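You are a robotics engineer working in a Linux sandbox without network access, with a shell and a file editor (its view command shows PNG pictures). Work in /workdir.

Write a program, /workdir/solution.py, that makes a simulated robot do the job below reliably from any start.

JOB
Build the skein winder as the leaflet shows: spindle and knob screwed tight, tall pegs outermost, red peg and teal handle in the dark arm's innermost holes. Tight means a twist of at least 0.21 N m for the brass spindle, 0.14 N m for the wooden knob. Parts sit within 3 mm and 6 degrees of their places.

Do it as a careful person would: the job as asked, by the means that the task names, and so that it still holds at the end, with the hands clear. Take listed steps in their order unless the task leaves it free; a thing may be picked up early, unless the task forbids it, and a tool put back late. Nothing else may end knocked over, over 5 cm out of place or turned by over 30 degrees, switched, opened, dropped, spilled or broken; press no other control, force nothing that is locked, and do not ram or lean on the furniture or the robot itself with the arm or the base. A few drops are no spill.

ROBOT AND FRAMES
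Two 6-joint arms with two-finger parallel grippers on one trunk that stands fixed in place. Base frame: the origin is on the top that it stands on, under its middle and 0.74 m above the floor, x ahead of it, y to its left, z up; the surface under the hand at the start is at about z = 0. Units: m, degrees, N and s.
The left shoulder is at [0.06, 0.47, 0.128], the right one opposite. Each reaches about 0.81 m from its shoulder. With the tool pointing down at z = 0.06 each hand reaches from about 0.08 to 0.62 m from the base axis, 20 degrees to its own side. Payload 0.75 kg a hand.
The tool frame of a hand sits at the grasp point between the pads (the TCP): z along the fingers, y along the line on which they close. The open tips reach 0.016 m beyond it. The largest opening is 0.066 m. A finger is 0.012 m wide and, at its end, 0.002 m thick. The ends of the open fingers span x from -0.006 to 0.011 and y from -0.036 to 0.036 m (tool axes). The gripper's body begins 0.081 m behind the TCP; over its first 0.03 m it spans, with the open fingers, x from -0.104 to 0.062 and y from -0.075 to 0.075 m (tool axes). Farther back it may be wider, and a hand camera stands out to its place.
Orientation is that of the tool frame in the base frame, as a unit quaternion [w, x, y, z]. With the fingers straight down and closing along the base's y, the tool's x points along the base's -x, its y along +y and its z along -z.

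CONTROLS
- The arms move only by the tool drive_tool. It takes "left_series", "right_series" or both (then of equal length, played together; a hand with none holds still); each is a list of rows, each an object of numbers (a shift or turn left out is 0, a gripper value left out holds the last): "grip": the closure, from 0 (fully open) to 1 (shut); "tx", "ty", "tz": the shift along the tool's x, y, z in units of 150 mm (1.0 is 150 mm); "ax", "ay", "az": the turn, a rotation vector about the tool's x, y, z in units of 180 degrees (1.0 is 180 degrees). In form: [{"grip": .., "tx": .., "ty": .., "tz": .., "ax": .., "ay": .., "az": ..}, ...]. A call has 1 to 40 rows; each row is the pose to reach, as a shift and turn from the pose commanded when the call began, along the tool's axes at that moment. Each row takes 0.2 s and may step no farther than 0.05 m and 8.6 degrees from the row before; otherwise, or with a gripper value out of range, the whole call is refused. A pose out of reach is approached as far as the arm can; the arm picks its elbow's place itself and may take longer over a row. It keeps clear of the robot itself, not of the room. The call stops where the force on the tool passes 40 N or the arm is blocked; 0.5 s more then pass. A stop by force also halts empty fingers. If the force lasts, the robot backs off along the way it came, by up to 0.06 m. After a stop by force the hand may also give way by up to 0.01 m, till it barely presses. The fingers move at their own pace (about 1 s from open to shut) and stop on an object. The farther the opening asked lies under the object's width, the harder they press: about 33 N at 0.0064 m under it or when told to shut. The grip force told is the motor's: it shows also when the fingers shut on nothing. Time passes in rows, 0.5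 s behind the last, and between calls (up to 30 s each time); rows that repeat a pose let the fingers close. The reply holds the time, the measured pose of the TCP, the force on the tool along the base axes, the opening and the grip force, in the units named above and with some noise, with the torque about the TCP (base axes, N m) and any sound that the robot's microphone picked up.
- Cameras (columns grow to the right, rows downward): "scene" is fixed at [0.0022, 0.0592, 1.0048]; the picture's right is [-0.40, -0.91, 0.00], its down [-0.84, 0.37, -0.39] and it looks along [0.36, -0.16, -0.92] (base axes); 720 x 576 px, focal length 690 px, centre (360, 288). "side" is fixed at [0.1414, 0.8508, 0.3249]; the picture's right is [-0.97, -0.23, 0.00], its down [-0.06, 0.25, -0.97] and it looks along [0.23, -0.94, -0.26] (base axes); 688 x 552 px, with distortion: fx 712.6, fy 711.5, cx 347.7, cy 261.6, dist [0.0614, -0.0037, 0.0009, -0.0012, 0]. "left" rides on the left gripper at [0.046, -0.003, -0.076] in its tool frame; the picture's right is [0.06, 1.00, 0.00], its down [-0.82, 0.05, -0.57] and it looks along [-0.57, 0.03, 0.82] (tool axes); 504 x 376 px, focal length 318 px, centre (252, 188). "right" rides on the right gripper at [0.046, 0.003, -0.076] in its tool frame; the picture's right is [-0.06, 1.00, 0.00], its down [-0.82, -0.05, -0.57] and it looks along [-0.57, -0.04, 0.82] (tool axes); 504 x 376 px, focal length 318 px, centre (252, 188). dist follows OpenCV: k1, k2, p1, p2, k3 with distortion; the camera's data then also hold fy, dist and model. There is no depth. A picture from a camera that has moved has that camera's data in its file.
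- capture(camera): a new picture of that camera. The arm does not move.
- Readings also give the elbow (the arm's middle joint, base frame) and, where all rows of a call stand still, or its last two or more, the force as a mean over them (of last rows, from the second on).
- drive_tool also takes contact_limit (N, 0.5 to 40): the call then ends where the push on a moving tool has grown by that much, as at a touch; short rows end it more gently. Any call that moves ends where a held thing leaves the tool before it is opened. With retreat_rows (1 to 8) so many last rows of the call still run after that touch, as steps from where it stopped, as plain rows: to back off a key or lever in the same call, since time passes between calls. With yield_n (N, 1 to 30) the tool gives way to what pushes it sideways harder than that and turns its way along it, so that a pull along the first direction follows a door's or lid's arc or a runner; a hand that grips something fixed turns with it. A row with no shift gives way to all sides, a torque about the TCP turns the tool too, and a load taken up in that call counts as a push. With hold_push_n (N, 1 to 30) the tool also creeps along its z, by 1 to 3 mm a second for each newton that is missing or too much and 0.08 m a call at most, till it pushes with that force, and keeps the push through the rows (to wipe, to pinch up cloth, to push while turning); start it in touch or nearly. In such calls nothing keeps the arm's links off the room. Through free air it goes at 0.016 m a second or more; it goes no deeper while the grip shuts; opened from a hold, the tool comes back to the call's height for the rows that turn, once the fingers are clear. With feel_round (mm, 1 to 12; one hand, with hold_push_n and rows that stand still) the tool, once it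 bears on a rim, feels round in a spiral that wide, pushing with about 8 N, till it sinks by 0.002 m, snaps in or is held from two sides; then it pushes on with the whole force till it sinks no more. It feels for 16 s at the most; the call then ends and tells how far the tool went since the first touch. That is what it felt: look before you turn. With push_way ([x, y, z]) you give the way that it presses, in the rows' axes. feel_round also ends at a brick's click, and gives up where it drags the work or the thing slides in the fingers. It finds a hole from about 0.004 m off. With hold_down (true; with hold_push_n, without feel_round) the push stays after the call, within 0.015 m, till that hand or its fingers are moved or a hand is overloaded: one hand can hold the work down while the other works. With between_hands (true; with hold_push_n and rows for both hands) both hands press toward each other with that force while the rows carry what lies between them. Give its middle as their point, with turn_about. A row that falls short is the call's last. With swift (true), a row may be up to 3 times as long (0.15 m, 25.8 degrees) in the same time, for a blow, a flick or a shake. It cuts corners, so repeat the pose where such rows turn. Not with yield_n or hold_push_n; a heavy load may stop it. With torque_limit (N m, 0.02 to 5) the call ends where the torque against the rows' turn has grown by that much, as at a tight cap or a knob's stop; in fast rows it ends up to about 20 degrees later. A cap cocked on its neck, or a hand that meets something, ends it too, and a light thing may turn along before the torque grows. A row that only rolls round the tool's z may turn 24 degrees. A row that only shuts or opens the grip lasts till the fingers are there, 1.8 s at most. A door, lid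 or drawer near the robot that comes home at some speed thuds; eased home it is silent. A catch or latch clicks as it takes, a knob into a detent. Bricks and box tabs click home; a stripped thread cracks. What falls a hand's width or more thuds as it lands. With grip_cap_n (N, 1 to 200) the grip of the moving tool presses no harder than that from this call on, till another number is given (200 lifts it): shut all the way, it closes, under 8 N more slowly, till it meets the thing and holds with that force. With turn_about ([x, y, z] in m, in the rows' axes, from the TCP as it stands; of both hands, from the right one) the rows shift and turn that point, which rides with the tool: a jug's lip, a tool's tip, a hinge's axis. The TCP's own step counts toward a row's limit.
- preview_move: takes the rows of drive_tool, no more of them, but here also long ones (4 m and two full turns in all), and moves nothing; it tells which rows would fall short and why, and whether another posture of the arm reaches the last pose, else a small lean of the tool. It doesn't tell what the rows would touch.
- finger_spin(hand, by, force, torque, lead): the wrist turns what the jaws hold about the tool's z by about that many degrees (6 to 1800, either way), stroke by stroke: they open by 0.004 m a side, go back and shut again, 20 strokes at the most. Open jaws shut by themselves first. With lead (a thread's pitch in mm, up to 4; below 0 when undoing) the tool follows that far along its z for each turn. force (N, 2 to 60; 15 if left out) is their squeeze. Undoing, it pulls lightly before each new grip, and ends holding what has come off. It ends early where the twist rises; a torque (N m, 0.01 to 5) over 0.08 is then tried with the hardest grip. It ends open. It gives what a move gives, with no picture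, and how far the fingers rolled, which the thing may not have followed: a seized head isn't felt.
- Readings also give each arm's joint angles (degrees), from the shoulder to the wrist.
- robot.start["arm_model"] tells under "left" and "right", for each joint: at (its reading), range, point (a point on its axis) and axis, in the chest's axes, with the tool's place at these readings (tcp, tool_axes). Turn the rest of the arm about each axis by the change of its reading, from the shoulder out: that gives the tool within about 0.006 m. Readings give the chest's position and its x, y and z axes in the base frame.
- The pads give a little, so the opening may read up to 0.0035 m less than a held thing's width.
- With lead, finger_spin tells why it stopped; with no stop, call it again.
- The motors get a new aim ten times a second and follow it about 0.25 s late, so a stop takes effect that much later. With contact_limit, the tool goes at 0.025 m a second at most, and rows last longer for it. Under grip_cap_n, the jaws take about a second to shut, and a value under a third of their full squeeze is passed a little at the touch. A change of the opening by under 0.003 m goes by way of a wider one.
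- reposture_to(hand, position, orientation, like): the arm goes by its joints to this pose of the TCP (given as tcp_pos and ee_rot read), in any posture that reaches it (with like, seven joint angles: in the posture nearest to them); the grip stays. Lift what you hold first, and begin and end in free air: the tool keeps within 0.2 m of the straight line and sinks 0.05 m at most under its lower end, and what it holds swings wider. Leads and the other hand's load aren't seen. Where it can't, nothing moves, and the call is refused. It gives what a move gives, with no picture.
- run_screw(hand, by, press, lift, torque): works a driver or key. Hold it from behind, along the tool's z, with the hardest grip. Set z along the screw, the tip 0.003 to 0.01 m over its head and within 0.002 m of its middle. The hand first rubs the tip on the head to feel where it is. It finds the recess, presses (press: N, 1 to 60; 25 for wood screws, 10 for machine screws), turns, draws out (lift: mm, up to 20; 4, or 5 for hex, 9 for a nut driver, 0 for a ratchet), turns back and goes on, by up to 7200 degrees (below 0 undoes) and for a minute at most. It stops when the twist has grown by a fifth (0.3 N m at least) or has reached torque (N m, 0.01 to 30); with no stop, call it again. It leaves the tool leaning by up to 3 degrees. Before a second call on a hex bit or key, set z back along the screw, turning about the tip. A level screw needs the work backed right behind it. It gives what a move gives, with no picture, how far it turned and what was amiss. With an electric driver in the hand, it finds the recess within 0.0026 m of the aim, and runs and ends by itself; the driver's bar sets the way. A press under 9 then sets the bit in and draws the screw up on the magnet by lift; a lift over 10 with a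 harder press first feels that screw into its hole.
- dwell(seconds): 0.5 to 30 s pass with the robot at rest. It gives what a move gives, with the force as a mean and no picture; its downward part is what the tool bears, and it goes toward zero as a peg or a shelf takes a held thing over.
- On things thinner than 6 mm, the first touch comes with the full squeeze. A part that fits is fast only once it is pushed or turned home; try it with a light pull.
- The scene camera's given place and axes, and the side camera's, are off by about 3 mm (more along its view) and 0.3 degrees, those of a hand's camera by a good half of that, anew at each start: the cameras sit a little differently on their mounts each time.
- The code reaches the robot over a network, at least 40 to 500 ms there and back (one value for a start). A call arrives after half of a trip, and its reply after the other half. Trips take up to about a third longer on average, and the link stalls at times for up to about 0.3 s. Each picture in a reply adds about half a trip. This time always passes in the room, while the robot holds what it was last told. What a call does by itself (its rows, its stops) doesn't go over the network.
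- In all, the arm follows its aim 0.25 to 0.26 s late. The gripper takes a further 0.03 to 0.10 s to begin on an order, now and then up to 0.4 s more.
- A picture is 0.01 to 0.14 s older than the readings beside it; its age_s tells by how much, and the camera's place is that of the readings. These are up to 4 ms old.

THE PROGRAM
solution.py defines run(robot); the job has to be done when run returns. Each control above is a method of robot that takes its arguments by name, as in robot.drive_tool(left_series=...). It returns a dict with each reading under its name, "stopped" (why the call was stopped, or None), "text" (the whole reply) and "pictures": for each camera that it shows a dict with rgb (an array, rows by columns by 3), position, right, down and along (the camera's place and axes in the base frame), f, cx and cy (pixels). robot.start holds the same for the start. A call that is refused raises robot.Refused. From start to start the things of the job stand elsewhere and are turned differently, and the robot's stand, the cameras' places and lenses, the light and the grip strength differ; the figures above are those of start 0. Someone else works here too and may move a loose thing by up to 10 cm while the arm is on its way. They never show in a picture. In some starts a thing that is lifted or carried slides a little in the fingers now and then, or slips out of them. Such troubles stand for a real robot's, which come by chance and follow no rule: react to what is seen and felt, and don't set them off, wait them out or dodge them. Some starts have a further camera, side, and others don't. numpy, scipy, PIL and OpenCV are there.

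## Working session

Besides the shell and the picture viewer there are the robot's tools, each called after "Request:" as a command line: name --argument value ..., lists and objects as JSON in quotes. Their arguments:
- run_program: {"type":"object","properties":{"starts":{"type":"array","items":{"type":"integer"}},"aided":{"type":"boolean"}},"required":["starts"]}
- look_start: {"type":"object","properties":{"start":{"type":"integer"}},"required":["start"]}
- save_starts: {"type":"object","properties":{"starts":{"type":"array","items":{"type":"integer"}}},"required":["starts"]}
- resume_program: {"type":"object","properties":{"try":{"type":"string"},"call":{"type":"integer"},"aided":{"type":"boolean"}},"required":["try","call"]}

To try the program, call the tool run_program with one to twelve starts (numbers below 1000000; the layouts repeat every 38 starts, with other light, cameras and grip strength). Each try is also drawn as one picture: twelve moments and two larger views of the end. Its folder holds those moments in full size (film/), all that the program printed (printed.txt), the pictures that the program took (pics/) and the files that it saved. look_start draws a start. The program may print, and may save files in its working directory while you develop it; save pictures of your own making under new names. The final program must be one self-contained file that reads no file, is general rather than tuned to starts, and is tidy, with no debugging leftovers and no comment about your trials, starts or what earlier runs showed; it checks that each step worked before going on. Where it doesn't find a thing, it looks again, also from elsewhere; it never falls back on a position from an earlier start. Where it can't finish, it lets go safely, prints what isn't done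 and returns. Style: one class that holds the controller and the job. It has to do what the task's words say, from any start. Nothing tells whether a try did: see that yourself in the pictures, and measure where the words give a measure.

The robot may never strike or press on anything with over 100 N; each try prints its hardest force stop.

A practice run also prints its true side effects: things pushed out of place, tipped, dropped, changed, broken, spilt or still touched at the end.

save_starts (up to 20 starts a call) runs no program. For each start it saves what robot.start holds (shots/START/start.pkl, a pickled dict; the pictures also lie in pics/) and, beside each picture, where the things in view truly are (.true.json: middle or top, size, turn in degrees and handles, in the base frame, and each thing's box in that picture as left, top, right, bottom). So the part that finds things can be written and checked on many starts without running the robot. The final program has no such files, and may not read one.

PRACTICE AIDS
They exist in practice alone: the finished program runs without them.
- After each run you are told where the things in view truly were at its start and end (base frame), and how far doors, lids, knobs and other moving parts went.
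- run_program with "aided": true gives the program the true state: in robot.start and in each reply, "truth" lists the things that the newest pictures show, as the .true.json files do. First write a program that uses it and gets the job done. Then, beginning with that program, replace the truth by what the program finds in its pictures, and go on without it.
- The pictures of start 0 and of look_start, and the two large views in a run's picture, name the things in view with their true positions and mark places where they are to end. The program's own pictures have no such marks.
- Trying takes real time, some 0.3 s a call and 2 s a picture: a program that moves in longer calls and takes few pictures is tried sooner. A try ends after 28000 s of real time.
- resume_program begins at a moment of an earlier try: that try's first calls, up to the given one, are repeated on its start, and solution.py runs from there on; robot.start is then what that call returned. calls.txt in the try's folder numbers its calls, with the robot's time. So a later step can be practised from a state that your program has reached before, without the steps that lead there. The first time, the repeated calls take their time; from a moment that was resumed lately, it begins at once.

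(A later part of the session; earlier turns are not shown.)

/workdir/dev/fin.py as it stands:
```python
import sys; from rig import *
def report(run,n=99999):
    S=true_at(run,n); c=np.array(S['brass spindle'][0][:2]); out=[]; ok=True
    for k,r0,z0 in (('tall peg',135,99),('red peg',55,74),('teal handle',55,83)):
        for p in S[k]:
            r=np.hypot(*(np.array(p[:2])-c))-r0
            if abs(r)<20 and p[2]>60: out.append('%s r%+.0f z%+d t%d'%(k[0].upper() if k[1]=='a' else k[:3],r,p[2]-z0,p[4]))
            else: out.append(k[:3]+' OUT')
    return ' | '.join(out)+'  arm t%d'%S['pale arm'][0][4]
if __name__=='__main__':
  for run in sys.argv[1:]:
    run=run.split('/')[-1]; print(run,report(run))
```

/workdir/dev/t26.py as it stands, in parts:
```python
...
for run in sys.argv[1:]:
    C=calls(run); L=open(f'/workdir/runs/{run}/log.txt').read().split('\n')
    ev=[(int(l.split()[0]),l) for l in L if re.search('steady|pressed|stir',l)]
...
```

Request:
run_program --starts '[76,86,90,95,98,100,103,84,78,79,83,109]' --aided true

```text
start 76: the program ran to its end; ended at 2171 s after 1538 calls; force stops 0; side effects: none; picture: runs/042_start76/film.png
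truly, at the start (base frame, m): winder foot middle [0.393, 0.073, 0.01], turned 178.0 degrees; cross foot middle [0.226, -0.002, 0.01], turned -79.0 degrees; nylon washer middle [0.28, -0.223, 0.028], turned -90.0 degrees; nylon washer middle [0.28, -0.293, 0.028], turned -90.0 degrees; pale arm middle [0.348, 0.219, 0.008], turned -173.0 degrees; dark arm middle [0.36, 0.337, 0.008], turned -177.0 degrees; tall peg middle [0.493, -0.203, 0.057], turned -90.0 degrees; tall peg middle [0.493, -0.258, 0.057], turned -90.0 degrees; tall peg middle [0.493, -0.313, 0.057], turned -90.0 degrees; tall peg middle [0.433, -0.258, 0.057], turned -90.0 degrees; red peg middle [0.475, -0.127, 0.024], turned -28.0 degrees; teal handle middle [0.213, -0.294, 0.034], turned 7.0 degrees; brass spindle middle [0.174, -0.17, 0.034], turned 167.0 degrees; wooden knob middle [0.335, 0.005, 0.01], turned 71.0 degrees; peg board middle [0.381, -0.258, 0.013], turned -90.0 degrees; skein winder leaflet middle [0.635, 0.009, 0.133], turned -89.0 degrees
truly, at the end (base frame, m): winder foot middle [0.316, -0.023, 0.01], turned 98.0 degrees; cross foot middle [0.316, -0.023, 0.01], turned -172.0 degrees; nylon washer middle [0.316, -0.024, 0.062], turned -58.0 degrees; pale arm middle [0.316, -0.024, 0.053], turned 114.0 degrees; dark arm middle [0.316, -0.024, 0.053], turned 24.0 degrees; tall peg middle [0.439, 0.031, 0.1], turned -5.0 degrees; tall peg middle [0.192, -0.078, 0.099], turned 115.0 degrees; tall peg middle [0.37, -0.147, 0.1], turned -50.0 degrees; tall peg middle [0.262, 0.1, 0.099], turned -50.0 degrees; red peg middle [0.366, -0.002, 0.074], turned -94.0 degrees; teal handle middle [0.266, -0.046, 0.083], turned 48.0 degrees; brass spindle middle [0.316, -0.023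, 0.038], turned 132.0 degrees; wooden knob middle [0.316, -0.023, 0.075], turned 85.0 degrees; roof frame middle [0.298, 0.477, 0.025], turned -90.0 degrees; yellow bird middle [0.388, 0.503, 0.04], turned -90.0 degrees; yellow finial middle [0.388, 0.435, 0.028], turned 90.0 degrees
The skein winder is built.

start 86: the program ran to its end; ended at 1908 s after 1388 calls; force stops 0; side effects: none; picture: runs/042_start86/film.png
truly, at the start (base frame, m): winder foot middle [0.316, 0.003, 0.01], turned -91.0 degrees; cross foot middle [0.215, 0.093, 0.01], turned -107.0 degrees; nylon washer middle [0.229, -0.25, 0.028], turned -100.0 degrees; nylon washer middle [0.218, -0.319, 0.028], turned -100.0 degrees; pale arm middle [0.381, 0.342, 0.008], turned -2.0 degrees; dark arm middle [0.308, 0.272, 0.008], turned -1.0 degrees; tall peg middle [0.443, -0.266, 0.057], turned -100.0 degrees; tall peg middle [0.434, -0.32, 0.057], turned -100.0 degrees; tall peg middle [0.425, -0.374, 0.057], turned -100.0 degrees; tall peg middle [0.374, -0.31, 0.057], turned -100.0 degrees; red peg middle [0.359, 0.164, 0.024], turned -127.0 degrees; teal handle middle [0.38, -0.015, 0.034], turned -124.0 degrees; brass spindle middle [0.055, -0.11, 0.034], turned -29.0 degrees; wooden knob middle [0.44, -0.133, 0.01], turned 123.0 degrees; peg board middle [0.323, -0.302, 0.013], turned -100.0 degrees; skein winder leaflet middle [0.588, -0.028, 0.133], turned -90.0 degrees
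truly, at the end (base frame, m): winder foot middle [0.262, -0.03, 0.01], turned -153.0 degrees; cross foot middle [0.262, -0.03, 0.01], turned -62.0 degrees; nylon washer middle [0.263, -0.029, 0.043], turned -73.0 degrees; nylon washer middle [0.262, -0.03, 0.062], turned -38.0 degrees; pale arm middle [0.263, -0.03, 0.053], turned -75.0 degrees; dark arm middle [0.263, -0.03, 0.053], turned 15.0 degrees; tall peg middle [0.132, -0.063, 0.099], turned -64.0 degrees; tall peg middle [0.393, 0.005, 0.099], turned 59.0 degrees; tall peg middle [0.297, -0.16, 0.099], turned 16.0 degrees; tall peg middle [0.228, 0.101, 0.099], turned -24.0 degrees; red peg middle [0.209, -0.043, 0.074], turned -62.0 degrees; teal handle middle [0.316, -0.016, 0.083], turned -154.0 degrees; brass spindle middle [0.262, -0.03, 0.038], turned -58.0 degrees; wooden knob middle [0.262, -0.03, 0.075], turned 12.0 degrees; yellow bird middle [0.338, 0.503, 0.04], turned -90.0 degrees; roof frame middle [0.248, 0.477, 0.025], turned -90.0 degrees
The skein winder is built.

start 90: the program ran to its end; ended at 2271 s after 1477 calls; force stops 0; side effects: none; picture: runs/042_start90/film.png
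truly, at the start (base frame, m): winder foot middle [0.397, -0.033, 0.01], turned -82.0 degrees; cross foot middle [0.365, 0.17, 0.01], turned 168.0 degrees; nylon washer middle [0.281, -0.257, 0.028], turned -91.0 degrees; nylon washer middle [0.28, -0.327, 0.028], turned -91.0 degrees; pale arm middle [0.34, 0.258, 0.008], turned 0.0 degrees; dark arm middle [0.347, 0.326, 0.008], turned 172.0 degrees; tall peg middle [0.494, -0.24, 0.057], turned -91.0 degrees; tall peg middle [0.493, -0.295, 0.057], turned -91.0 degrees; tall peg middle [0.492, -0.35, 0.057], turned -91.0 degrees; tall peg middle [0.433, -0.294, 0.057], turned -91.0 degrees; red peg middle [0.5, -0.111, 0.024], turned 96.0 degrees; teal handle middle [0.107, -0.078, 0.034], turned 9.0 degrees; brass spindle middle [0.245, 0.073, 0.034], turned 4.0 degrees; wooden knob middle [0.449, -0.196, 0.01], turned -118.0 degrees; peg board middle [0.381, -0.293, 0.013], turned -91.0 degrees; skein winder leaflet middle [0.639, -0.012, 0.133], turned -91.0 degrees
truly, at the end (base frame, m): winder foot middle [0.283, -0.034, 0.01], turned -121.0 degrees; cross foot middle [0.283, -0.034, 0.01], turned -31.0 degrees; nylon washer middle [0.283, -0.034, 0.043], turned -49.0 degrees; nylon washer middle [0.283, -0.034, 0.062], turned -42.0 degrees; pale arm middle [0.283, -0.034, 0.053], turned -54.0 degrees; dark arm middle [0.283, -0.034, 0.053], turned -144.0 degrees; tall peg middle [0.392, 0.044, 0.1], turned 13.0 degrees; tall peg middle [0.173, -0.112, 0.099], turned 171.0 degrees; tall peg middle [0.361, -0.143, 0.1], turned -144.0 degrees; tall peg middle [0.204, 0.076, 0.099], turned -41.0 degrees; red peg middle [0.328, -0.002, 0.074], turned 129.0 degrees; teal handle middle [0.238, -0.066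, 0.083], turned 136.0 degrees; brass spindle middle [0.283, -0.034, 0.038], turned 3.0 degrees; wooden knob middle [0.283, -0.034, 0.075], turned -72.0 degrees; roof frame middle [0.298, 0.477, 0.025], turned -90.0 degrees; yellow bird middle [0.388, 0.503, 0.04], turned -90.0 degrees
The skein winder is built.

start 95: the program ran to its end; ended at 2082 s after 1639 calls; force stops 0; side effects: none; picture: runs/042_start95/film.png
truly, at the start (base frame, m): winder foot middle [0.424, 0.021, 0.01], turned -129.0 degrees; cross foot middle [0.288, 0.155, 0.01], turned 0.0 degrees; nylon washer middle [0.205, -0.285, 0.028], turned -73.0 degrees; nylon washer middle [0.225, -0.352, 0.028], turned -73.0 degrees; pale arm middle [0.397, 0.215, 0.008], turned -4.0 degrees; dark arm middle [0.437, 0.328, 0.008], turned -15.0 degrees; tall peg middle [0.404, -0.205, 0.057], turned -73.0 degrees; tall peg middle [0.42, -0.257, 0.057], turned -73.0 degrees; tall peg middle [0.435, -0.31, 0.057], turned -73.0 degrees; tall peg middle [0.362, -0.275, 0.057], turned -73.0 degrees; red peg middle [0.257, -0.415, 0.007], turned 34.0 degrees; teal handle middle [0.262, -0.053, 0.034], turned 149.0 degrees; brass spindle middle [0.605, -0.344, 0.034], turned -36.0 degrees; wooden knob middle [0.202, -0.124, 0.01], turned -160.0 degrees; yellow bird middle [0.388, 0.503, 0.04], turned -90.0 degrees; slotted arch middle [0.443, 0.477, 0.035], turned -90.0 degrees
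truly, at the end (base frame, m): winder foot middle [0.273, -0.064, 0.01], turned -2.0 degrees; cross foot middle [0.273, -0.065, 0.01], turned 88.0 degrees; nylon washer middle [0.273, -0.065, 0.043], turned -64.0 degrees; nylon washer middle [0.273, -0.065, 0.062], turned -65.0 degrees; pale arm middle [0.273, -0.065, 0.053], turned -62.0 degrees; dark arm middle [0.273, -0.065, 0.053], turned 28.0 degrees; tall peg middle [0.392, -0.002, 0.099], turned 42.0 degrees; tall peg middle [0.154, -0.128, 0.099], turned 117.0 degrees; tall peg middle [0.336, -0.184, 0.099], turned -47.0 degrees; tall peg middle [0.211, 0.055, 0.099], turned 36.0 degrees; red peg middle [0.322, -0.039, 0.074], turned 29.0 degrees; teal handle middle [0.225, -0.09, 0.083], turned 118.0 degrees; brass spindle middle [0.273, -0.064, 0.038], turned 102.0 degrees; wooden knob middle [0.273, -0.064, 0.075], turned -157.0 degrees; roof frame middle [0.298, 0.477, 0.025], turned -90.0 degrees; yellow bird middle [0.388, 0.503, 0.04], turned -90.0 degrees
The skein winder is built.

start 98: the program ran to its end; ended at 2037 s after 1320 calls; force stops 0; side effects: none; picture: runs/042_start98/film.png
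truly, at the start (base frame, m): winder foot middle [0.282, 0.047, 0.01], turned 170.0 degrees; cross foot middle [0.485, -0.04, 0.01], turned -100.0 degrees; nylon washer middle [0.28, -0.273, 0.028], turned -90.0 degrees; nylon washer middle [0.28, -0.343, 0.028], turned -90.0 degrees; pale arm middle [0.261, 0.167, 0.008], turned -19.0 degrees; dark arm middle [0.416, 0.276, 0.008], turned -1.0 degrees; tall peg middle [0.493, -0.253, 0.057], turned -90.0 degrees; tall peg middle [0.493, -0.308, 0.057], turned -90.0 degrees; tall peg middle [0.493, -0.363, 0.057], turned -90.0 degrees; tall peg middle [0.433, -0.308, 0.057], turned -90.0 degrees; red peg middle [0.542, -0.317, 0.024], turned 35.0 degrees; teal handle middle [0.436, -0.45, 0.034], turned -70.0 degrees; brass spindle middle [0.093, -0.304, 0.034], turned 138.0 degrees; wooden knob middle [0.26, -0.073, 0.01], turned -7.0 degrees; yellow bird middle [0.388, 0.453, 0.04], turned -90.0 degrees; slotted arch middle [0.443, 0.427, 0.035], turned -90.0 degrees
truly, at the end (base frame, m): winder foot middle [0.27, -0.06, 0.01], turned -157.0 degrees; cross foot middle [0.27, -0.06, 0.01], turned 114.0 degrees; nylon washer middle [0.27, -0.06, 0.043], turned -28.0 degrees; nylon washer middle [0.27, -0.06, 0.062], turned -29.0 degrees; pale arm middle [0.27, -0.06, 0.053], turned -34.0 degrees; dark arm middle [0.27, -0.06, 0.053], turned 56.0 degrees; tall peg middle [0.224, -0.21, 0.008], turned -27.0 degrees; tall peg middle [0.256, -0.491, 0.008], turned 171.0 degrees; tall peg middle [0.493, -0.363, 0.057], turned -90.0 degrees; tall peg middle [0.11, 0.028, 0.008], turned -161.0 degrees; red peg middle [0.542, -0.317, 0.024], turned 35.0 degrees; teal handle middle [0.436, -0.45, 0.034], turned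 -70.0 degrees; brass spindle middle [0.27, -0.06, 0.038], turned 113.0 degrees; wooden knob middle [0.27, -0.06, 0.075], turned 17.0 degrees; roof frame middle [0.298, 0.427, 0.025], turned -90.0 degrees; yellow bird middle [0.388, 0.453, 0.04], turned -90.0 degrees
Gave up, as the tall peg 3 cannot be picked up. Not in place: tall peg 1, tall peg 2, tall peg 3, tall peg 4, red peg, handle.

start 100: the program ran to its end; ended at 2103 s after 1650 calls; force stops 0; side effects: none; picture: runs/042_start100/film.png
truly, at the start (base frame, m): winder foot middle [0.203, -0.093, 0.01], turned -10.0 degrees; cross foot middle [0.42, 0.066, 0.01], turned -53.0 degrees; nylon washer middle [0.262, -0.22, 0.028], turned -88.0 degrees; nylon washer middle [0.265, -0.29, 0.028], turned -88.0 degrees; pale arm middle [0.357, 0.226, 0.008], turned -4.0 degrees; dark arm middle [0.334, 0.316, 0.008], turned 3.0 degrees; tall peg middle [0.474, -0.191, 0.057], turned -88.0 degrees; tall peg middle [0.476, -0.246, 0.057], turned -88.0 degrees; tall peg middle [0.478, -0.301, 0.057], turned -88.0 degrees; tall peg middle [0.416, -0.249, 0.057], turned -88.0 degrees; red peg middle [0.229, 0.018, 0.024], turned -50.0 degrees; teal handle middle [0.172, -0.174, 0.034], turned 36.0 degrees; brass spindle middle [0.438, -0.362, 0.034], turned 138.0 degrees; wooden knob middle [0.587, -0.326, 0.01], turned -72.0 degrees; peg board middle [0.364, -0.251, 0.013], turned -88.0 degrees; skein winder leaflet middle [0.635, -0.046, 0.133], turned -89.0 degrees
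truly, at the end (base frame, m): winder foot middle [0.28, -0.027, 0.01], turned 2.0 degrees; cross foot middle [0.28, -0.027, 0.01], turned -88.0 degrees; nylon washer middle [0.279, -0.027, 0.043], turned -61.0 degrees; nylon washer middle [0.28, -0.027, 0.062], turned -66.0 degrees; pale arm middle [0.279, -0.027, 0.053], turned -54.0 degrees; dark arm middle [0.279, -0.027, 0.053], turned 36.0 degrees; tall peg middle [0.388, 0.052, 0.1], turned 20.0 degrees; tall peg middle [0.17, -0.106, 0.099], turned -55.0 degrees; tall peg middle [0.359, -0.136, 0.099], turned -143.0 degrees; tall peg middle [0.2, 0.082, 0.099], turned -7.0 degrees; red peg middle [0.324, 0.005, 0.074], turned 86.0 degrees; teal handle middle [0.235, -0.06, 0.083], turned 69.0 degrees; brass spindle middle [0.28, -0.027, 0.038], turned 174.0 degrees; wooden knob middle [0.28, -0.027, 0.075], turned -125.0 degrees; roof frame middle [0.298, 0.477, 0.025], turned -90.0 degrees; yellow bird middle [0.388, 0.503, 0.04], turned -90.0 degrees
The skein winder is built.

start 103: the program ran to its end; ended at 1933 s after 1265 calls; force stops 0; side effects: none; picture: runs/042_start103/film.png
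truly, at the start (base frame, m): winder foot middle [0.335, 0.048, 0.01], turned -6.0 degrees; cross foot middle [0.388, 0.117, 0.01], turned -1.0 degrees; nylon washer middle [0.29, -0.177, 0.028], turned -92.0 degrees; nylon washer middle [0.288, -0.247, 0.028], turned -92.0 degrees; pale arm middle [0.373, 0.172, 0.008], turned -2.0 degrees; dark arm middle [0.3, 0.265, 0.008], turned 170.0 degrees; tall peg middle [0.504, -0.164, 0.057], turned -92.0 degrees; tall peg middle [0.502, -0.219, 0.057], turned -92.0 degrees; tall peg middle [0.5, -0.274, 0.057], turned -92.0 degrees; tall peg middle [0.442, -0.217, 0.057], turned -92.0 degrees; red peg middle [0.305, -0.061, 0.024], turned -59.0 degrees; teal handle middle [0.627, -0.332, 0.034], turned -1.0 degrees; brass spindle middle [0.414, -0.019, 0.034], turned 12.0 degrees; wooden knob middle [0.21, -0.265, 0.01], turned -11.0 degrees; peg board middle [0.39, -0.215, 0.013], turned -92.0 degrees; skein winder leaflet middle [0.644, -0.042, 0.133], turned -90.0 degrees
truly, at the end (base frame, m): winder foot middle [0.249, -0.033, 0.01], turned -55.0 degrees; cross foot middle [0.249, -0.033, 0.01], turned 36.0 degrees; nylon washer middle [0.25, -0.034, 0.043], turned -51.0 degrees; nylon washer middle [0.249, -0.033, 0.062], turned -52.0 degrees; pale arm middle [0.249, -0.033, 0.053], turned -66.0 degrees; dark arm middle [0.25, -0.033, 0.053], turned -157.0 degrees; tall peg middle [0.126, -0.087, 0.1], turned -68.0 degrees; tall peg middle [0.374, 0.02, 0.099], turned 83.0 degrees; tall peg middle [0.304, -0.157, 0.099], turned -51.0 degrees; tall peg middle [0.195, 0.09, 0.099], turned -13.0 degrees; red peg middle [0.199, -0.055, 0.074], turned -66.0 degrees; teal handle middle [0.3, -0.011, 0.083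], turned 52.0 degrees; brass spindle middle [0.249, -0.033, 0.038], turned -26.0 degrees; wooden knob middle [0.249, -0.033, 0.075], turned 40.0 degrees; roof frame middle [0.298, 0.477, 0.025], turned -90.0 degrees; yellow bird middle [0.388, 0.503, 0.04], turned -90.0 degrees
The skein winder is built.

start 84: the program ran to its end; ended at 1855 s after 1389 calls; force stops 0; side effects: none; picture: runs/042_start84/film.png
truly, at the start (base frame, m): winder foot middle [0.382, -0.071, 0.01], turned -147.0 degrees; cross foot middle [0.198, 0.031, 0.01], turned 80.0 degrees; nylon washer middle [0.273, -0.213, 0.028], turned -94.0 degrees; nylon washer middle [0.268, -0.282, 0.028], turned -94.0 degrees; pale arm middle [0.343, 0.191, 0.008], turned 5.0 degrees; dark arm middle [0.352, 0.317, 0.008], turned -164.0 degrees; tall peg middle [0.487, -0.206, 0.057], turned -94.0 degrees; tall peg middle [0.483, -0.261, 0.057], turned -94.0 degrees; tall peg middle [0.48, -0.316, 0.057], turned -94.0 degrees; tall peg middle [0.423, -0.257, 0.057], turned -94.0 degrees; red peg middle [0.338, 0.1, 0.024], turned -141.0 degrees; teal handle middle [0.117, -0.363, 0.034], turned -146.0 degrees; brass spindle middle [0.364, 0.039, 0.034], turned 167.0 degrees; wooden knob middle [0.189, -0.258, 0.01], turned 100.0 degrees; peg board middle [0.371, -0.254, 0.013], turned -94.0 degrees; enamel mug middle [0.668, -0.503, 0.04], turned -130.0 degrees
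truly, at the end (base frame, m): winder foot middle [0.274, -0.031, 0.01], turned -110.0 degrees; cross foot middle [0.274, -0.03, 0.01], turned 160.0 degrees; nylon washer middle [0.274, -0.031, 0.043], turned -39.0 degrees; nylon washer middle [0.274, -0.031, 0.062], turned -40.0 degrees; pale arm middle [0.274, -0.031, 0.053], turned -60.0 degrees; dark arm middle [0.274, -0.031, 0.053], turned 30.0 degrees; tall peg middle [0.391, 0.036, 0.1], turned 30.0 degrees; tall peg middle [0.157, -0.097, 0.099], turned 119.0 degrees; tall peg middle [0.34, -0.148, 0.099], turned -150.0 degrees; tall peg middle [0.207, 0.086, 0.099], turned -42.0 degrees; red peg middle [0.322, -0.004, 0.074], turned -17.0 degrees; teal handle middle [0.226, -0.058, 0.083], turned 48.0 degrees; brass spindle middle [0.274, -0.031, 0.038], turned 135.0 degrees; wooden knob middle [0.274, -0.031, 0.075], turned 156.0 degrees; roof frame middle [0.298, 0.477, 0.025], turned -90.0 degrees; yellow bird middle [0.388, 0.503, 0.04], turned -90.0 degrees
The skein winder is built.

start 78: the program ran to its end; ended at 2584 s after 1461 calls; force stops 0; side effects: none; picture: runs/042_start78/film.png
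truly, at the start (base frame, m): winder foot middle [0.314, 0.039, 0.01], turned -14.0 degrees; cross foot middle [0.446, 0.172, 0.01], turned -13.0 degrees; nylon washer middle [0.187, -0.212, 0.028], turned -77.0 degrees; nylon washer middle [0.203, -0.28, 0.028], turned -77.0 degrees; pale arm middle [0.38, 0.363, 0.008], turned 0.0 degrees; dark arm middle [0.346, 0.279, 0.008], turned 9.0 degrees; tall peg middle [0.391, -0.145, 0.057], turned -77.0 degrees; tall peg middle [0.403, -0.199, 0.057], turned -77.0 degrees; tall peg middle [0.415, -0.252, 0.057], turned -77.0 degrees; tall peg middle [0.344, -0.212, 0.057], turned -77.0 degrees; red peg middle [0.472, -0.447, 0.024], turned 69.0 degrees; teal handle middle [0.33, -0.075, 0.034], turned 144.0 degrees; brass spindle middle [0.257, -0.074, 0.034], turned 50.0 degrees; wooden knob middle [0.189, -0.377, 0.01], turned 55.0 degrees; peg board middle [0.293, -0.224, 0.013], turned -77.0 degrees; skein winder leaflet middle [0.611, -0.107, 0.133], turned -89.0 degrees
truly, at the end (base frame, m): winder foot middle [0.236, 0.012, 0.01], turned -133.0 degrees; cross foot middle [0.236, 0.012, 0.01], turned -43.0 degrees; nylon washer middle [0.235, 0.011, 0.043], turned -41.0 degrees; nylon washer middle [0.236, 0.012, 0.062], turned -41.0 degrees; pale arm middle [0.235, 0.012, 0.053], turned 124.0 degrees; dark arm middle [0.235, 0.012, 0.053], turned -146.0 degrees; tall peg middle [0.347, 0.087, 0.1], turned 31.0 degrees; tall peg middle [0.124, -0.064, 0.099], turned -71.0 degrees; tall peg middle [0.311, -0.1, 0.099], turned -41.0 degrees; tall peg middle [0.16, 0.123, 0.099], turned -11.0 degrees; red peg middle [0.281, 0.043, 0.074], turned 151.0 degrees; teal handle middle [0.19, -0.019, 0.083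], turned -14.0 degrees; brass spindle middle [0.236, 0.012, 0.038], turned 42.0 degrees; wooden knob middle [0.236, 0.012, 0.075], turned 66.0 degrees; roof frame middle [0.298, 0.477, 0.025], turned -90.0 degrees; yellow bird middle [0.388, 0.503, 0.04], turned -90.0 degrees
The skein winder is built.

start 79: the program ran to its end; ended at 2288 s after 1494 calls; force stops 0; side effects: none; picture: runs/042_start79/film.png
truly, at the start (base frame, m): winder foot middle [0.368, -0.023, 0.01], turned -90.0 degrees; cross foot middle [0.466, 0.08, 0.01], turned 106.0 degrees; nylon washer middle [0.28, -0.223, 0.028], turned -90.0 degrees; nylon washer middle [0.28, -0.293, 0.028], turned -90.0 degrees; pale arm middle [0.216, 0.075, 0.008], turned -96.0 degrees; dark arm middle [0.279, 0.329, 0.008], turned -14.0 degrees; tall peg middle [0.493, -0.203, 0.057], turned -90.0 degrees; tall peg middle [0.493, -0.258, 0.057], turned -90.0 degrees; tall peg middle [0.493, -0.313, 0.057], turned -90.0 degrees; tall peg middle [0.433, -0.258, 0.057], turned -90.0 degrees; red peg middle [0.091, -0.211, 0.024], turned 106.0 degrees; teal handle middle [0.289, -0.021, 0.011], turned -4.0 degrees; brass spindle middle [0.537, -0.375, 0.034], turned 143.0 degrees; wooden knob middle [0.26, -0.122, 0.01], turned 154.0 degrees; yellow bird middle [0.388, 0.503, 0.04], turned -90.0 degrees; slotted arch middle [0.443, 0.477, 0.035], turned -90.0 degrees
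truly, at the end (base frame, m): winder foot middle [0.341, -0.023, 0.01], turned -54.0 degrees; cross foot middle [0.341, -0.023, 0.01], turned 37.0 degrees; nylon washer middle [0.341, -0.023, 0.043], turned -50.0 degrees; nylon washer middle [0.341, -0.023, 0.062], turned -49.0 degrees; pale arm middle [0.341, -0.023, 0.053], turned -56.0 degrees; dark arm middle [0.341, -0.023, 0.053], turned 34.0 degrees; tall peg middle [0.228, -0.098, 0.1], turned -57.0 degrees; tall peg middle [0.453, 0.052, 0.099], turned 20.0 degrees; tall peg middle [0.415, -0.135, 0.099], turned -147.0 degrees; tall peg middle [0.266, 0.089, 0.1], turned -43.0 degrees; red peg middle [0.295, -0.054, 0.074], turned 35.0 degrees; teal handle middle [0.386, 0.007, 0.083], turned -142.0 degrees; brass spindle middle [0.341, -0.023, 0.038], turned -152.0 degrees; wooden knob middle [0.341, -0.023, 0.075], turned 160.0 degrees; roof frame middle [0.298, 0.477, 0.025], turned -90.0 degrees; yellow bird middle [0.388, 0.503, 0.04], turned -90.0 degrees
The skein winder is built.

start 83: the program ran to its end; ended at 1488 s after 1271 calls; force stops 0; side effects: none; picture: runs/042_start83/film.png
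truly, at the start (base frame, m): winder foot middle [0.316, -0.033, 0.01], turned -82.0 degrees; cross foot middle [0.198, 0.063, 0.01], turned -108.0 degrees; nylon washer middle [0.234, -0.244, 0.028], turned -90.0 degrees; nylon washer middle [0.233, -0.314, 0.028], turned -90.0 degrees; pale arm middle [0.222, 0.221, 0.008], turned 4.0 degrees; dark arm middle [0.358, 0.356, 0.008], turned 1.0 degrees; tall peg middle [0.447, -0.225, 0.057], turned -90.0 degrees; tall peg middle [0.446, -0.28, 0.057], turned -90.0 degrees; tall peg middle [0.446, -0.335, 0.057], turned -90.0 degrees; tall peg middle [0.386, -0.28, 0.057], turned -90.0 degrees; red peg middle [0.398, -0.095, 0.024], turned 159.0 degrees; teal handle middle [0.131, -0.305, 0.034], turned -110.0 degrees; brass spindle middle [0.298, -0.42, 0.014], turned 179.0 degrees; wooden knob middle [0.136, -0.217, 0.01], turned 17.0 degrees; slotted arch middle [0.393, 0.477, 0.035], turned -90.0 degrees; yellow bird middle [0.338, 0.503, 0.04], turned -90.0 degrees
truly, at the end (base frame, m): winder foot middle [0.261, -0.011, 0.01], turned -132.0 degrees; cross foot middle [0.261, -0.011, 0.01], turned 138.0 degrees; nylon washer middle [0.261, -0.011, 0.043], turned -52.0 degrees; nylon washer middle [0.233, -0.315, 0.028], turned -90.0 degrees; pale arm middle [0.261, -0.011, 0.053], turned -57.0 degrees; dark arm middle [0.261, -0.011, 0.061], turned 32.0 degrees; tall peg middle [0.447, -0.225, 0.057], turned -90.0 degrees; tall peg middle [0.446, -0.28, 0.057], turned -90.0 degrees; tall peg middle [0.446, -0.335, 0.057], turned -90.0 degrees; tall peg middle [0.386, -0.28, 0.057], turned -90.0 degrees; red peg middle [0.398, -0.441, 0.024], turned 144.0 degrees; teal handle middle [0.131, -0.305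, 0.034], turned -110.0 degrees; brass spindle middle [0.261, -0.011, 0.038], turned 36.0 degrees; wooden knob middle [0.136, -0.217, 0.01], turned 17.0 degrees; yellow bird middle [0.338, 0.503, 0.04], turned -90.0 degrees; roof frame middle [0.248, 0.477, 0.025], turned -90.0 degrees
Gave up, as the dark arm has slipped in the fingers. Not in place: dark arm, second washer, knob, tall peg 1, tall peg 2, tall peg 3, tall peg 4, red peg, handle.

start 109: the program ran to its end; ended at 2212 s after 1566 calls; force stops 0; side effects: none; picture: runs/042_start109/film.png
truly, at the start (base frame, m): winder foot middle [0.367, 0.032, 0.01], turned 79.0 degrees; cross foot middle [0.238, 0.011, 0.01], turned -100.0 degrees; nylon washer middle [0.189, -0.276, 0.028], turned -77.0 degrees; nylon washer middle [0.205, -0.344, 0.028], turned -77.0 degrees; pale arm middle [0.293, 0.194, 0.008], turned 3.0 degrees; dark arm middle [0.343, 0.286, 0.008], turned 166.0 degrees; tall peg middle [0.392, -0.209, 0.057], turned -77.0 degrees; tall peg middle [0.405, -0.263, 0.057], turned -77.0 degrees; tall peg middle [0.417, -0.316, 0.057], turned -77.0 degrees; tall peg middle [0.346, -0.276, 0.057], turned -77.0 degrees; red peg middle [0.448, -0.049, 0.024], turned -17.0 degrees; teal handle middle [0.262, -0.388, 0.034], turned 164.0 degrees; brass spindle middle [0.509, -0.06, 0.034], turned -121.0 degrees; wooden knob middle [0.241, -0.299, 0.028], turned 98.0 degrees; peg board middle [0.295, -0.288, 0.013], turned -77.0 degrees; skein winder leaflet middle [0.651, -0.071, 0.133], turned -90.0 degrees
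truly, at the end (base frame, m): winder foot middle [0.315, -0.029, 0.01], turned 74.0 degrees; cross foot middle [0.315, -0.029, 0.01], turned 165.0 degrees; nylon washer middle [0.316, -0.03, 0.043], turned -49.0 degrees; nylon washer middle [0.315, -0.03, 0.062], turned 0.0 degrees; pale arm middle [0.315, -0.03, 0.053], turned -66.0 degrees; dark arm middle [0.315, -0.03, 0.053], turned -156.0 degrees; tall peg middle [0.192, -0.085, 0.1], turned -66.0 degrees; tall peg middle [0.438, 0.026, 0.099], turned 40.0 degrees; tall peg middle [0.371, -0.152, 0.099], turned -51.0 degrees; tall peg middle [0.26, 0.093, 0.099], turned -72.0 degrees; red peg middle [0.265, -0.052, 0.074], turned -37.0 degrees; teal handle middle [0.366, -0.007, 0.083], turned -143.0 degrees; brass spindle middle [0.315, -0.029, 0.038], turned -134.0 degrees; wooden knob middle [0.315, -0.029, 0.075], turned 111.0 degrees; roof frame middle [0.298, 0.477, 0.025], turned -90.0 degrees; yellow finial middle [0.388, 0.435, 0.028], turned 90.0 degrees
The skein winder is built.
```

```bash
cd /workdir/dev; cat sm; cat pg; grep -H -E "SETBACK|EXC|STOP|MSG| way |NONE" ../runs/042_*/log.txt | sed 's#../runs/042_start##; s#/log.txt##' | cut -c1-170
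```

```text
#!/bin/bash
# sm RUNGLOB [from] [to]: log without looks
for d in /workdir/runs/$1*/; do echo "== $d"; grep -v -E ' settle|LOOK' $d/log.txt | awk -v f=${2:-0} -v t=${3:-99999} '$1>=f && $1<=t' | sed -E 's/ +/ /g; s/ \. / /; s/hover/H/; s/sunk/S/; s/seen/L/; s/regripped/R/; s/; the commanded.*//; s/stopped in row//' | cut -c1-${W:-150} | awk '/PART|EXC/{printf "\n"} {printf "%s | ", $0} END{print ""}'; done
#!/bin/bash
# pg RUN...: peg phase, compact
for r in "$@"; do d=/workdir/runs/$r; echo "== $r"; awk '/PART tall peg 1/{p=1} p' $d/log.txt | grep -v -E ' settle|LOOK|DONE' | sed -E 's/ +/ /g; s/ \. / /; s/^[0-9]+ (hover|seen|released|stir|CALM)/\1/; s/hover/H/; s/sunk/S/; s/seen/L/; s/released/R/; s/tall peg /T/; s/ r-?[0-9]+ -?[0-9]+ -?[0-9]+//; s/ g16//; s/ P-?[0-3]( |$)//; s/SETBACK/SB/; s/(stir [0-9.]+ [0-9.]+) [0-9]+/\1/; s/^(R.*) P.*/\1/' | cut -c1-${W:-60} | awk '/PART|EXC/{printf "\n"} {printf "%s|", $0} END{print ""}' | cut -c1-${C:-260}; done
100:965 . SETBACK the tall peg 1 has slipped in the fingers 
100:996 . SETBACK the tall peg 1 has slipped in the fingers 
100:1030 . SETBACK the tall peg 1 is not where it was 
100:1186 . way 18 
109:140 . SETBACK there is no room for the cross foot 
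109:376 . SETBACK the spindle is not in the hand 
109:599 . SETBACK the dark arm is not where it was 
109:1274 . SETBACK the tall peg 1 is not where it was 
83:183 . way 38 
83:552 . SETBACK the dark arm is not in the hand 
83:572 . SETBACK the dark arm has slipped in the fingers 
83:596 . SETBACK the dark arm is not where it was 
83:679 . SETBACK the dark arm does not sit as it should 
83:896 . SETBACK the dark arm has slipped in the fingers 
83:904 . SETBACK the dark arm has slipped in the fingers 
83:908 . way 57 
83:1193 . SETBACK the dark arm does not sit as it should 
83:1239 . SETBACK the dark arm has slipped in the fingers 
84:1265 STOP it is out of reach
84:1266 STOP it is out of reach
84:1267 STOP it is out of reach
84:1268 STOP it is out of reach
84:1269 STOP it is out of reach
84:1270 STOP it is out of reach
86:191 . way 31 
86:882 . steady NONE 
90:953 . way 19 
98:139 . SETBACK the cross foot is not in the hand 
98:1147 . SETBACK the tall peg 3 does not sit as it should 
98:1200 MSG heard: thud, thud
98:1205 . SETBACK the tall peg 2 is not where it was 
98:1242 . SETBACK the tall peg 3 is not where it was 
98:1265 . SETBACK the tall peg 3 cannot be picked up 
98:1277 . SETBACK the tall peg 3 cannot be picked up 
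98:1290 . SETBACK the tall peg 3 cannot be picked up 
98:1304 . SETBACK the tall peg 3 cannot be picked up 
98:1316 . SETBACK the tall peg 3 cannot be picked up 
```

```bash
cd /workdir/dev; python3 fin.py $(ls ../runs | grep 042_) 2>&1 | cut -c1-200 | head -40; grep -h "stir" ../runs/042_*/log.txt | awk '{print $4}' | sort -n | tr '\n' ' '
```

```text
042_start100 T r-1 z+1 t0 | T r+0 z+0 t0 | T r-0 z+0 t0 | T r+0 z+0 t0 | red r-1 z+0 t0 | tea r+1 z+0 t0  arm t0
042_start103 T r-1 z+1 t0 | T r+1 z+0 t0 | T r+1 z+0 t0 | T r-1 z+0 t0 | red r-0 z+0 t0 | tea r+1 z+0 t0  arm t0
042_start109 T r+0 z+1 t0 | T r-0 z+0 t0 | T r+0 z+0 t0 | T r-1 z+0 t0 | red r+0 z+0 t0 | tea r+1 z+0 t0  arm t0
042_start76 T r-1 z+1 t0 | T r+1 z+0 t0 | T r+0 z+1 t0 | T r-1 z+0 t0 | red r-1 z+0 t0 | tea r+0 z+0 t0  arm t0
042_start78 T r-1 z+1 t0 | T r+0 z+0 t0 | T r-0 z+0 t0 | T r-0 z+0 t0 | red r-0 z+0 t0 | tea r+0 z+0 t0  arm t0
042_start79 T r+1 z+1 t0 | T r-0 z+0 t0 | T r-1 z+0 t0 | T r-0 z+1 t0 | red r+0 z+0 t0 | tea r-1 z+0 t0  arm t0
042_start83 tal OUT | tal OUT | tal OUT | tal OUT | red OUT | tea OUT  arm t0
042_start84 T r-0 z+1 t0 | T r-1 z+0 t0 | T r-1 z+0 t0 | T r-0 z+0 t0 | red r+0 z+0 t0 | tea r+0 z+0 t0  arm t0
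042_start86 T r-1 z+0 t0 | T r+1 z+0 t0 | T r-0 z+0 t0 | T r+0 z+0 t0 | red r-0 z+0 t0 | tea r+1 z+0 t0  arm t0
042_start90 T r-1 z+1 t0 | T r-0 z+0 t0 | T r-1 z+1 t0 | T r+0 z+0 t0 | red r+0 z+0 t0 | tea r+0 z+0 t0  arm t0
042_start95 T r-1 z+0 t0 | T r+0 z+0 t0 | T r+1 z+0 t0 | T r-1 z+0 t0 | red r+0 z+0 t0 | tea r-0 z+0 t0  arm t0
042_start98 tal OUT | tal OUT | tal OUT | tal OUT | red OUT | tea OUT  arm t0
0.007 0.008 0.009 0.009 0.009 0.009 0.009 0.009 0.009 0.009 0.009 0.009 0.009 0.009 0.010 0.010 0.010 0.010 0.010 0.010 0.010 0.010 0.010 0.010 0.010 0.010 0.011 0.011 0.011 0.011 0.011 0.011 0.011 0.011 0.011 0.011 0.011 0.011 0.011 0.012 0.012 0.012 0.012 0.012 0.012 0.012 0.012 0.012 0.012 0.013 0.013 0.013 0.013 0.013 0.013 0.013 0.013 0.013 0.013 0.013 0.014 0.014 0.014 0.014 0.014 0.014 0.015 0.015 0.015 0.015 0.015 0.015 0.015 0.015 0.016 0.016 0.016 0.016 0.017 0.017 0.017 0.018 0.018 0.018 0.019 0.022 0.023 0.023 0.026 0.033 
```

```bash
cd /workdir/dev; W=100 ./sm 042_start98 880 1330; cat t25.py | head -30
```

```text
== /workdir/runs/042_start98/
880 S -0.4 0.2 z0.3 r-1 5 -1 P-2 | 881 L -0.5 0.1 z1.4 r0 5 -0 P-2 | 884 released 0.4 0.1 z0.5 r0 -0 -0 P-5 | 895 stir 0.009  | 897 CALM 1 0 | 897 DONE tall peg 1 t=1313 | 
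897 PART tall peg 2 r 12 z61 g16 c1.4  | 914 steady l dam -75 c3.5 g55 r27 l25  | 928 pressed d4.7 P7.5  | 935 H -0.6 -0.8 z21.1 r1 0 0 P0 | 947 S 0.3 0.5 z1.4 r2 -0 0 P1 | 948 L -0.0 0.8 z1.0 r2 -0 0 P1 | 951 released 0.1 -0.0 z0.9 r-0 0 0 P-6 | 960 stir 0.011  | 962 CALM 1 0 | 962 DONE tall peg 2 t=1423 | 
962 PART tall peg 3 r 0 z100 g16 c0.1  | 982 steady l ta1 0 c3.0 g63 r60 l0  | 995 pressed d9.5 P6.3  | 1002 H -1.7 -0.7 z19.7 r-2 0 0 P-1 | 1040 S -0.3 -1.2 z1.1 r0 -2 0 P1 | 1041 L -0.3 -0.9 z4.3 r-3 -3 1 P1 | 1051 S 0.2 -0.5 z0.9 r-2 -4 1 P2 | 1052 L -0.0 -0.7 z4.7 r-3 -5 0 P2 | 1060 S 0.4 0.1 z2.0 r-3 -5 1 P7 | 1063 L 0.1 -0.5 z5.8 r-4 -6 1 P2 | 1068 H -1.5 2.1 z19.6 r-1 1 -0 P-0 | 1109 S 0.6 0.4 z0.6 r1 -2 0 P2 | 1110 L -2.3 -0.5 z8.8 r-4 -4 -0 P2 | 1115 H 2.3 0.2 z22.2 r-2 0 -0 P-1 | 1141 S 1.4 -1.7 z1.9 r0 -2 1 P10 | 1144 L 3.1 2.0 z-7.0 r-2 4 3 P2 | 1147 released 0.2 0.1 z2.2 r-5 3 0 P-7 | 1147 SETBACK the tall peg 3 does not sit as it should  | 1153 upright [-2.7 -7.1]  | 1162 stir 0.010  | 1167 stir 0.009  | 1174 inspected tall peg 1 [True, True] 0.2 -0.1 z0.5 r0 -1 0 P-8 | 1183 inspected tall peg 3 [True, True] 0.2 0.5 z3.4 r7 -2 -0 P-5 | 
1184 PART tall peg 3 r 0 z100 g16 c0.0  | 1200 MSG heard: thud, thud | 1201 steady l ta2 0 c1.9 g70 r60 l0  | 1205 SETBACK the tall peg 2 is not where it was  | 1209 stir 0.009  | 1214 stir 0.007  | 1222 inspected tall peg 2 [False, False] -0.0 0.0 z1.0 r0 0 0 P-7 | 
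1225 PART tall peg 3 r held c0.2 REST | 1229 H -0.6 -1.3 z7.4 r-0 -0 0 P-2 | 1237 S -0.3 1.4 z0.2 r0 -1 -0 P11 | 1242 SETBACK the tall peg 3 is not where it was  | 1246 stir 0.008  | 1250 stir 0.009  | 1257 inspected tall peg 1 [False, False] 0.0 0.0 z1.0 r0 0 0 P-9 | 1260 examined tall peg 3 True True  | 1265 examined tall peg 3 True True  | 1265 SETBACK the tall peg 3 cannot be picked up  | 1272 examined tall peg 3 True True  | 1277 examined tall peg 3 True True  | 1277 SETBACK the tall peg 3 cannot be picked up  | 1284 examined tall peg 3 True True  | 1290 examined tall peg 3 True True  | 1290 SETBACK the tall peg 3 cannot be picked up  | 1298 examined tall peg 3 True True  | 1304 examined tall peg 3 True True  | 1304 SETBACK the tall peg 3 cannot be picked up  | 1311 examined tall peg 3 True True  | 1316 examined tall peg 3 True True  | 1316 SETBACK the tall peg 3 cannot be picked up  | 
import sys; from rig import *
run,a,z=sys.argv[1],int(sys.argv[2]),int(sys.argv[3])
C=calls(run)
for n in range(a,z+1):
    k,arg,t=C[n]
    if k=='capture':
        S=true_at(run,n); print(n,'cap',arg[11:-1],S['pale arm'],S['winder foot'][0][4],S['tall peg']); continue
    R={m[1]:ast.literal_eval(m[2]) for m in re.finditer(r'^((?:left|right)_[a-z_ ]+|t): (.*)$',t,re.M)}
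    h='right' if 'right' in arg else 'left'
    print(n,k[:5],h[0],re.search(r'\d+',arg)[0],R['t'],(np.array(R[h+'_tcp_pos'])*1000).round(1),R[h+'_ft_force'],R[h+'_joint angles'],*[l for l in t.split('\n') if l.startswith('heard')])
```

```bash
cd /workdir/dev; W=100 ./sm 042_start83 500 1330; grep -E "dark arm" ../runs/042_start83/truth.log | awk '$1>520' | sed -E 's/.*(^[0-9]+).*(dark arm:\[[^]]*\]).*/\1 \2/' | head -5; awk '$1>520' ../runs/042_start83/truth.log | grep -o -E "^[0-9]+|dark arm:\[[^]]*\]" | tr '\n' ' ' | sed -E 's/dark arm://g; s/ ([0-9]+ )+([0-9]+ \[)/ \2/g' | cut -c1-3000
```

```text
== /workdir/runs/042_start83/
525 S 0.4 -0.3 z-0.2 r0 1 -0 P8 | 528 L 0.1 -0.4 z0.1 r0 -0 0 P3 | 533 released 0.1 -0.3 z0.4 r0 -0 0 P-7 | 533 DONE pale arm t=722 | 
533 PART dark arm l 0 z19 g16 c2.1  | 552 SETBACK the dark arm is not in the hand  | 
556 PART dark arm l 0 z19 g16 c1.0  | 572 SETBACK the dark arm has slipped in the fingers  | 
576 PART dark arm l held c0.0 REST | 581 H 2.1 0.0 z9.5 r0 -0 0 P-0 | 590 S 1.5 0.2 z0.3 r0 1 -0 P5 | 594 released 1.3 0.2 z0.0 r0 0 -0 P-8 | 
594 PART dark arm l -15 z21 g16 c1.1  | 596 SETBACK the dark arm is not where it was  | 
600 PART dark arm l -15 z21 g16 c1.1  | 617 H 0.4 -0.0 z28.5 r-0 -0 0 P-1 | 643 S 0.4 -0.8 z16.0 r0 -0 -0 P9 | 646 L 0.9 -0.2 z14.7 r0 -0 -0 P1 | 658 S 0.3 -0.8 z4.5 r-0 -1 -0 P7 | 660 L 0.7 -0.0 z4.7 r-1 -1 -0 P3 | 670 S 0.4 -0.7 z4.3 r-1 -1 -0 P9 | 675 L 0.2 -0.2 z3.6 r-0 -1 -0 P0 | 679 released 0.9 -0.0 z4.7 r0 0 0 P-7 | 679 SETBACK the dark arm does not sit as it should  | 689 inspected dark arm [True, True] 0.4 0.2 z7.4 r-0 -0 0 P-3 | 
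692 PART dark arm r 0 z19 g16 c0.6  | 713 H -0.9 -1.3 z26.3 r-0 -0 -0 P-1 | 718 S 0.6 0.4 z24.8 r-0 -1 0 P6 | 722 L 0.1 0.5 z21.7 r-0 -1 0 P0 | 727 H -0.9 0.9 z32.7 r0 -0 0 P-1 | 753 S -0.5 -0.8 z15.5 r-1 2 0 P7 | 757 L -1.0 0.1 z9.6 r-2 4 -0 P1 | 764 S 1.2 0.8 z7.2 r-2 4 0 P9 | 766 L -1.3 0.1 z6.9 r-0 3 -0 P3 | 772 H -0.3 -0.1 z28.5 r-0 -0 -0 P-8 | 806 S -0.1 -1.1 z5.9 r-1 1 0 P9 | 809 L -2.8 -0.4 z10.1 r-1 10 -0 P2 | 814 S 1.2 1.6 z8.7 r-0 8 0 P12 | 817 L -3.4 -0.0 z9.5 r-0 8 -1 P2 | 827 S 1.6 -2.9 z9.4 r0 7 0 P11 | 829 L -3.1 0.1 z8.8 r0 7 -1 P3 | 835 H 0.5 0.8 z30.5 r1 0 -0 P-8 | 862 S -1.7 -1.3 z12.2 r-1 2 0 P11 | 865 L -7.5 -3.3 z12.2 r-2 3 0 P3 | 875 S 0.9 2.0 z7.4 r0 1 0 P11 | 878 L -3.0 0.1 z7.4 r-1 1 -0 P3 | 888 S 0.7 -1.1 z6.8 r-0 0 -0 P11 | 892 L -2.9 -0.1 z6.9 r0 -0 1 P1 | 896 SETBACK the dark arm has slipped in the fingers  | 
900 PART dark arm r held c0.2  | 904 SETBACK the dark arm has slipped in the fingers  | 
908 PART dark arm r held c1.3 REST | 908 way 57  | 912 H -0.3 -0.2 z8.8 r-0 3 -0 P0 | 918 S -0.6 0.4 z2.5 r-1 3 0 P7 | 923 released 0.5 0.4 z0.0 r0 0 0 P-7 | 
923 PART dark arm r 0 z19 g16 c2.1  | 946 H 0.5 -1.2 z28.4 r0 -2 1 P-0 | 971 S -0.1 -0.1 z6.6 r-0 -1 0 P8 | 974 L -0.9 0.2 z6.5 r-0 -0 -0 P1 | 985 S 0.8 0.8 z5.6 r0 -1 -1 P9 | 988 L -0.4 -0.2 z6.6 r-0 0 0 P2 | 989 S 0.3 -0.4 z5.9 r-0 0 0 P7 | 991 L -0.6 -0.1 z6.3 r-0 0 0 P3 | 997 H -0.3 1.5 z32.7 r1 -1 0 P-1 | 1022 S -0.5 -0.5 z6.7 r0 1 0 P11 | 1026 L -0.8 0.1 z6.5 r-0 0 -0 P0 | 1038 S 1.1 0.4 z6.0 r-0 -0 1 P11 | 1041 L -0.7 0.2 z6.3 r-1 -0 -0 P2 | 1052 S 1.4 1.0 z5.5 r0 -1 -0 P11 | 1056 L -0.5 0.2 z6.6 r-1 -0 -0 P1 | 1062 H 0.3 -0.3 z34.2 r1 -1 0 P-0 | 1079 S 0.4 -0.2 z5.7 r-0 1 1 P11 | 1082 L -2.0 0.1 z7.8 r-0 3 -0 P2 | 1089 S 2.8 2.9 z7.2 r0 1 -0 P12 | 1092 L -1.8 0.3 z7.3 r-0 1 -1 P0 | 1105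 S 0.9 0.5 z7.1 r1 0 -0 P12 | 1109 L -1.7 0.0 z7.0 r0 -0 -0 P1 | 1114 H 1.1 0.3 z31.2 r1 1 0 P-8 | 1158 S -0.9 -0.2 z7.1 r0 2 0 P14 | 1161 L -2.2 0.1 z7.6 r-0 2 -0 P3 | 1172 S -0.1 0.7 z6.9 r0 1 -0 P11 | 1175 L -2.1 0.2 z7.1 r-0 0 -1 P3 | 1185 S -0.5 1.0 z6.7 r0 -1 0 P11 | 1188 L -1.9 0.2 z7.0 r-0 -0 -1 P1 | 1193 released -0.2 -0.2 z6.1 r0 -1 -0 P-7 | 1193 SETBACK the dark arm does not sit as it should  | 1204 inspected dark arm [True, True] -0.7 -0.1 z7.6 r-0 -0 -0 P-3 | 
1206 PART dark arm r 15 z21 g16 c1.5  | 1223 H -0.1 -0.6 z27.7 r1 -1 -0 P-1 | 1231 S 0.5 1.0 z22.8 r0 -1 1 P6 | 1235 L -0.5 0.2 z21.6 r0 -1 0 P3 | 1239 SETBACK the dark arm has slipped in the fingers  | 
549 dark arm:[(358, 358, 43, 1.0, 0)]
551 dark arm:[(358, 357, 44, 1.0, 0)]
552 dark arm:[(378, 306, 8, 15.0, 180)]
565 dark arm:[(378, 305, 8, 15.0, 180)]
566 dark arm:[(376, 307, 41, 15.0, 180)]
521 549 [(358, 358, 43, 1.0, 0)] 551 [(358, 357, 44, 1.0, 0)] 552 [(378, 306, 8, 15.0, 180)] 565 [(378, 305, 8, 15.0, 180)] 566 [(376, 307, 41, 15.0, 180)] 568 [(376, 306, 41, 15.0, 180)] 569 [(229, -42, 127, 35.0, 176)] 570 [(234, -47, 105, 36.0, 178)] 571 [(232, -46, 101, 35.0, 178)] 573 [(231, -44, 139, 35.0, 177)] 574 [(228, 498, 262, 0.0, 175)] 575 [(228, 498, 256, 0.0, 178)] 577 [(311, 214, 36, -46.0, 179)] 578 [(319, 219, 37, -45.0, 180)] 579 [(319, 218, 37, -45.0, 180)] 580 [(320, 215, 18, -45.0, 180)] 581 [(320, 215, 17, -45.0, 180)] 583 [(319, 215, 15, -45.0, 180)] 584 [(321, 215, 15, -45.0, 180)] 586 [(321, 215, 12, -45.0, 180)] 587 [(321, 215, 11, -45.0, 180)] 588 [(320, 216, 9, -45.0, 180)] 589 [(320, 216, 8, -45.0, 180)] 610 [(318, 218, 39, -45.0, 180)] 613 [(227, -45, 132, 34.0, 177)] 614 [(232, -47, 105, 35.0, 178)] 616 [(231, -46, 83, 35.0, 178)] 619 [(230, -46, 81, 35.0, 178)] 620 [(230, -46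, 79, 35.0, 178)] 621 [(232, -47, 79, 35.0, 178)] 623 [(230, -45, 79, 35.0, 178)] 624 [(231, -46, 79, 35.0, 178)] 626 [(231, -47, 79, 35.0, 178)] 629 [(230, -45, 77, 35.0, 178)] 631 [(230, -46, 77, 35.0, 178)] 633 [(231, -47, 77, 35.0, 178)] 635 [(231, -47, 76, 35.0, 178)] 636 [(230, -45, 75, 35.0, 177)] 637 [(230, -46, 75, 35.0, 178)] 639 [(230, -46, 74, 35.0, 178)] 640 [(231, -47, 74, 35.0, 178)] 641 [(230, -46, 72, 35.0, 177)] 642 [(231, -46, 71, 35.0, 177)] 643 [(231, -46, 71, 34.0, 178)] 644 [(231, -46, 71, 34.0, 180)] 645 [(232, -46, 71, 34.0, 180)] 646 [(232, -46, 71, 35.0, 180)] 650 [(231, -45, 69, 35.0, 179)] 651 [(231, -45, 69, 35.0, 180)] 652 [(231, -45, 68, 35.0, 179)] 655 [(231, -46, 68, 35.0, 180)] 656 [(231, -46, 64, 35.0, 180)] 657 [(231, -46, 62, 35.0, 180)] 658 [(231, -46, 61, 35.0, 180)] 669 [(231, -46, 61, 34.0, 180)] 670 [(231, -46, 61, 34.0, 179)] 672 [(231, -46, 61, 35.0, 179)] 673 [(231, -46, 61, 34.0, 179)] 676 [(231, -46, 61, 35.0, 179)] 677 [(230, -47, 61, 34.0, 180)] 704 [(230, -46, 61, 34.0, 180)] 705 [(229, -47, 92, 35.0, 179)] 708 [(228, -47, 122, 35.0, 179)] 709 [(232, -45, 111, 33.0, 179)] 710 [(231, -46, 104, 34.0, 180)] 712 [(230, -47, 81, 34.0, 178)] 714 [(230, -47, 80, 34.0, 178)] 715 [(231, -45, 80, 34.0, 179)] 716 [(230, -45, 80, 34.0, 179)] 718 [(230, -45, 79, 34.0, 179)] 719 [(230, -45, 79, 34.0, 178)] 720 [(230, -45, 77, 34.0, 178)] 721 [(230, -45, 76, 34.0, 178)] 724 [(230, -44, 87, 34.0, 178)] 726 [(229, -45, 87, 34.0, 177)] 728 [(231, -45, 87, 34.0, 177)] 729 [(231, -44, 87, 34.0, 177)] 730 [(231, -43, 87, 34.0, 178)] 731 [(232, -43, 87, 34.0, 178)] 732 [(231, -44, 86, 34.0, 178)] 734 [(231, -45, 86, 34.0, 177)] 736 [(231, -46, 81, 34.0, 177)] 737 [(231, -46, 81, 34.0, 176)] 738 [(231, -45, 81, 34.0, 177)] 739 [(231, -44, 80,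 34.0, 177)] 745 [(232, -44, 80, 34.0, 177)] 746 [(231, -45, 80, 34.0, 177)] 747 [(231, -45, 79, 34.0, 177)] 748 [(231, -45, 76, 34.0, 176)] 750 [(231, -46, 73, 34.0, 176)] 751 [(230, -46, 71, 34.0, 176)] 753 [(231, -46, 71, 34.0, 174)] 754 [(230, -46, 67, 34.0, 174)] 755 [(230
```

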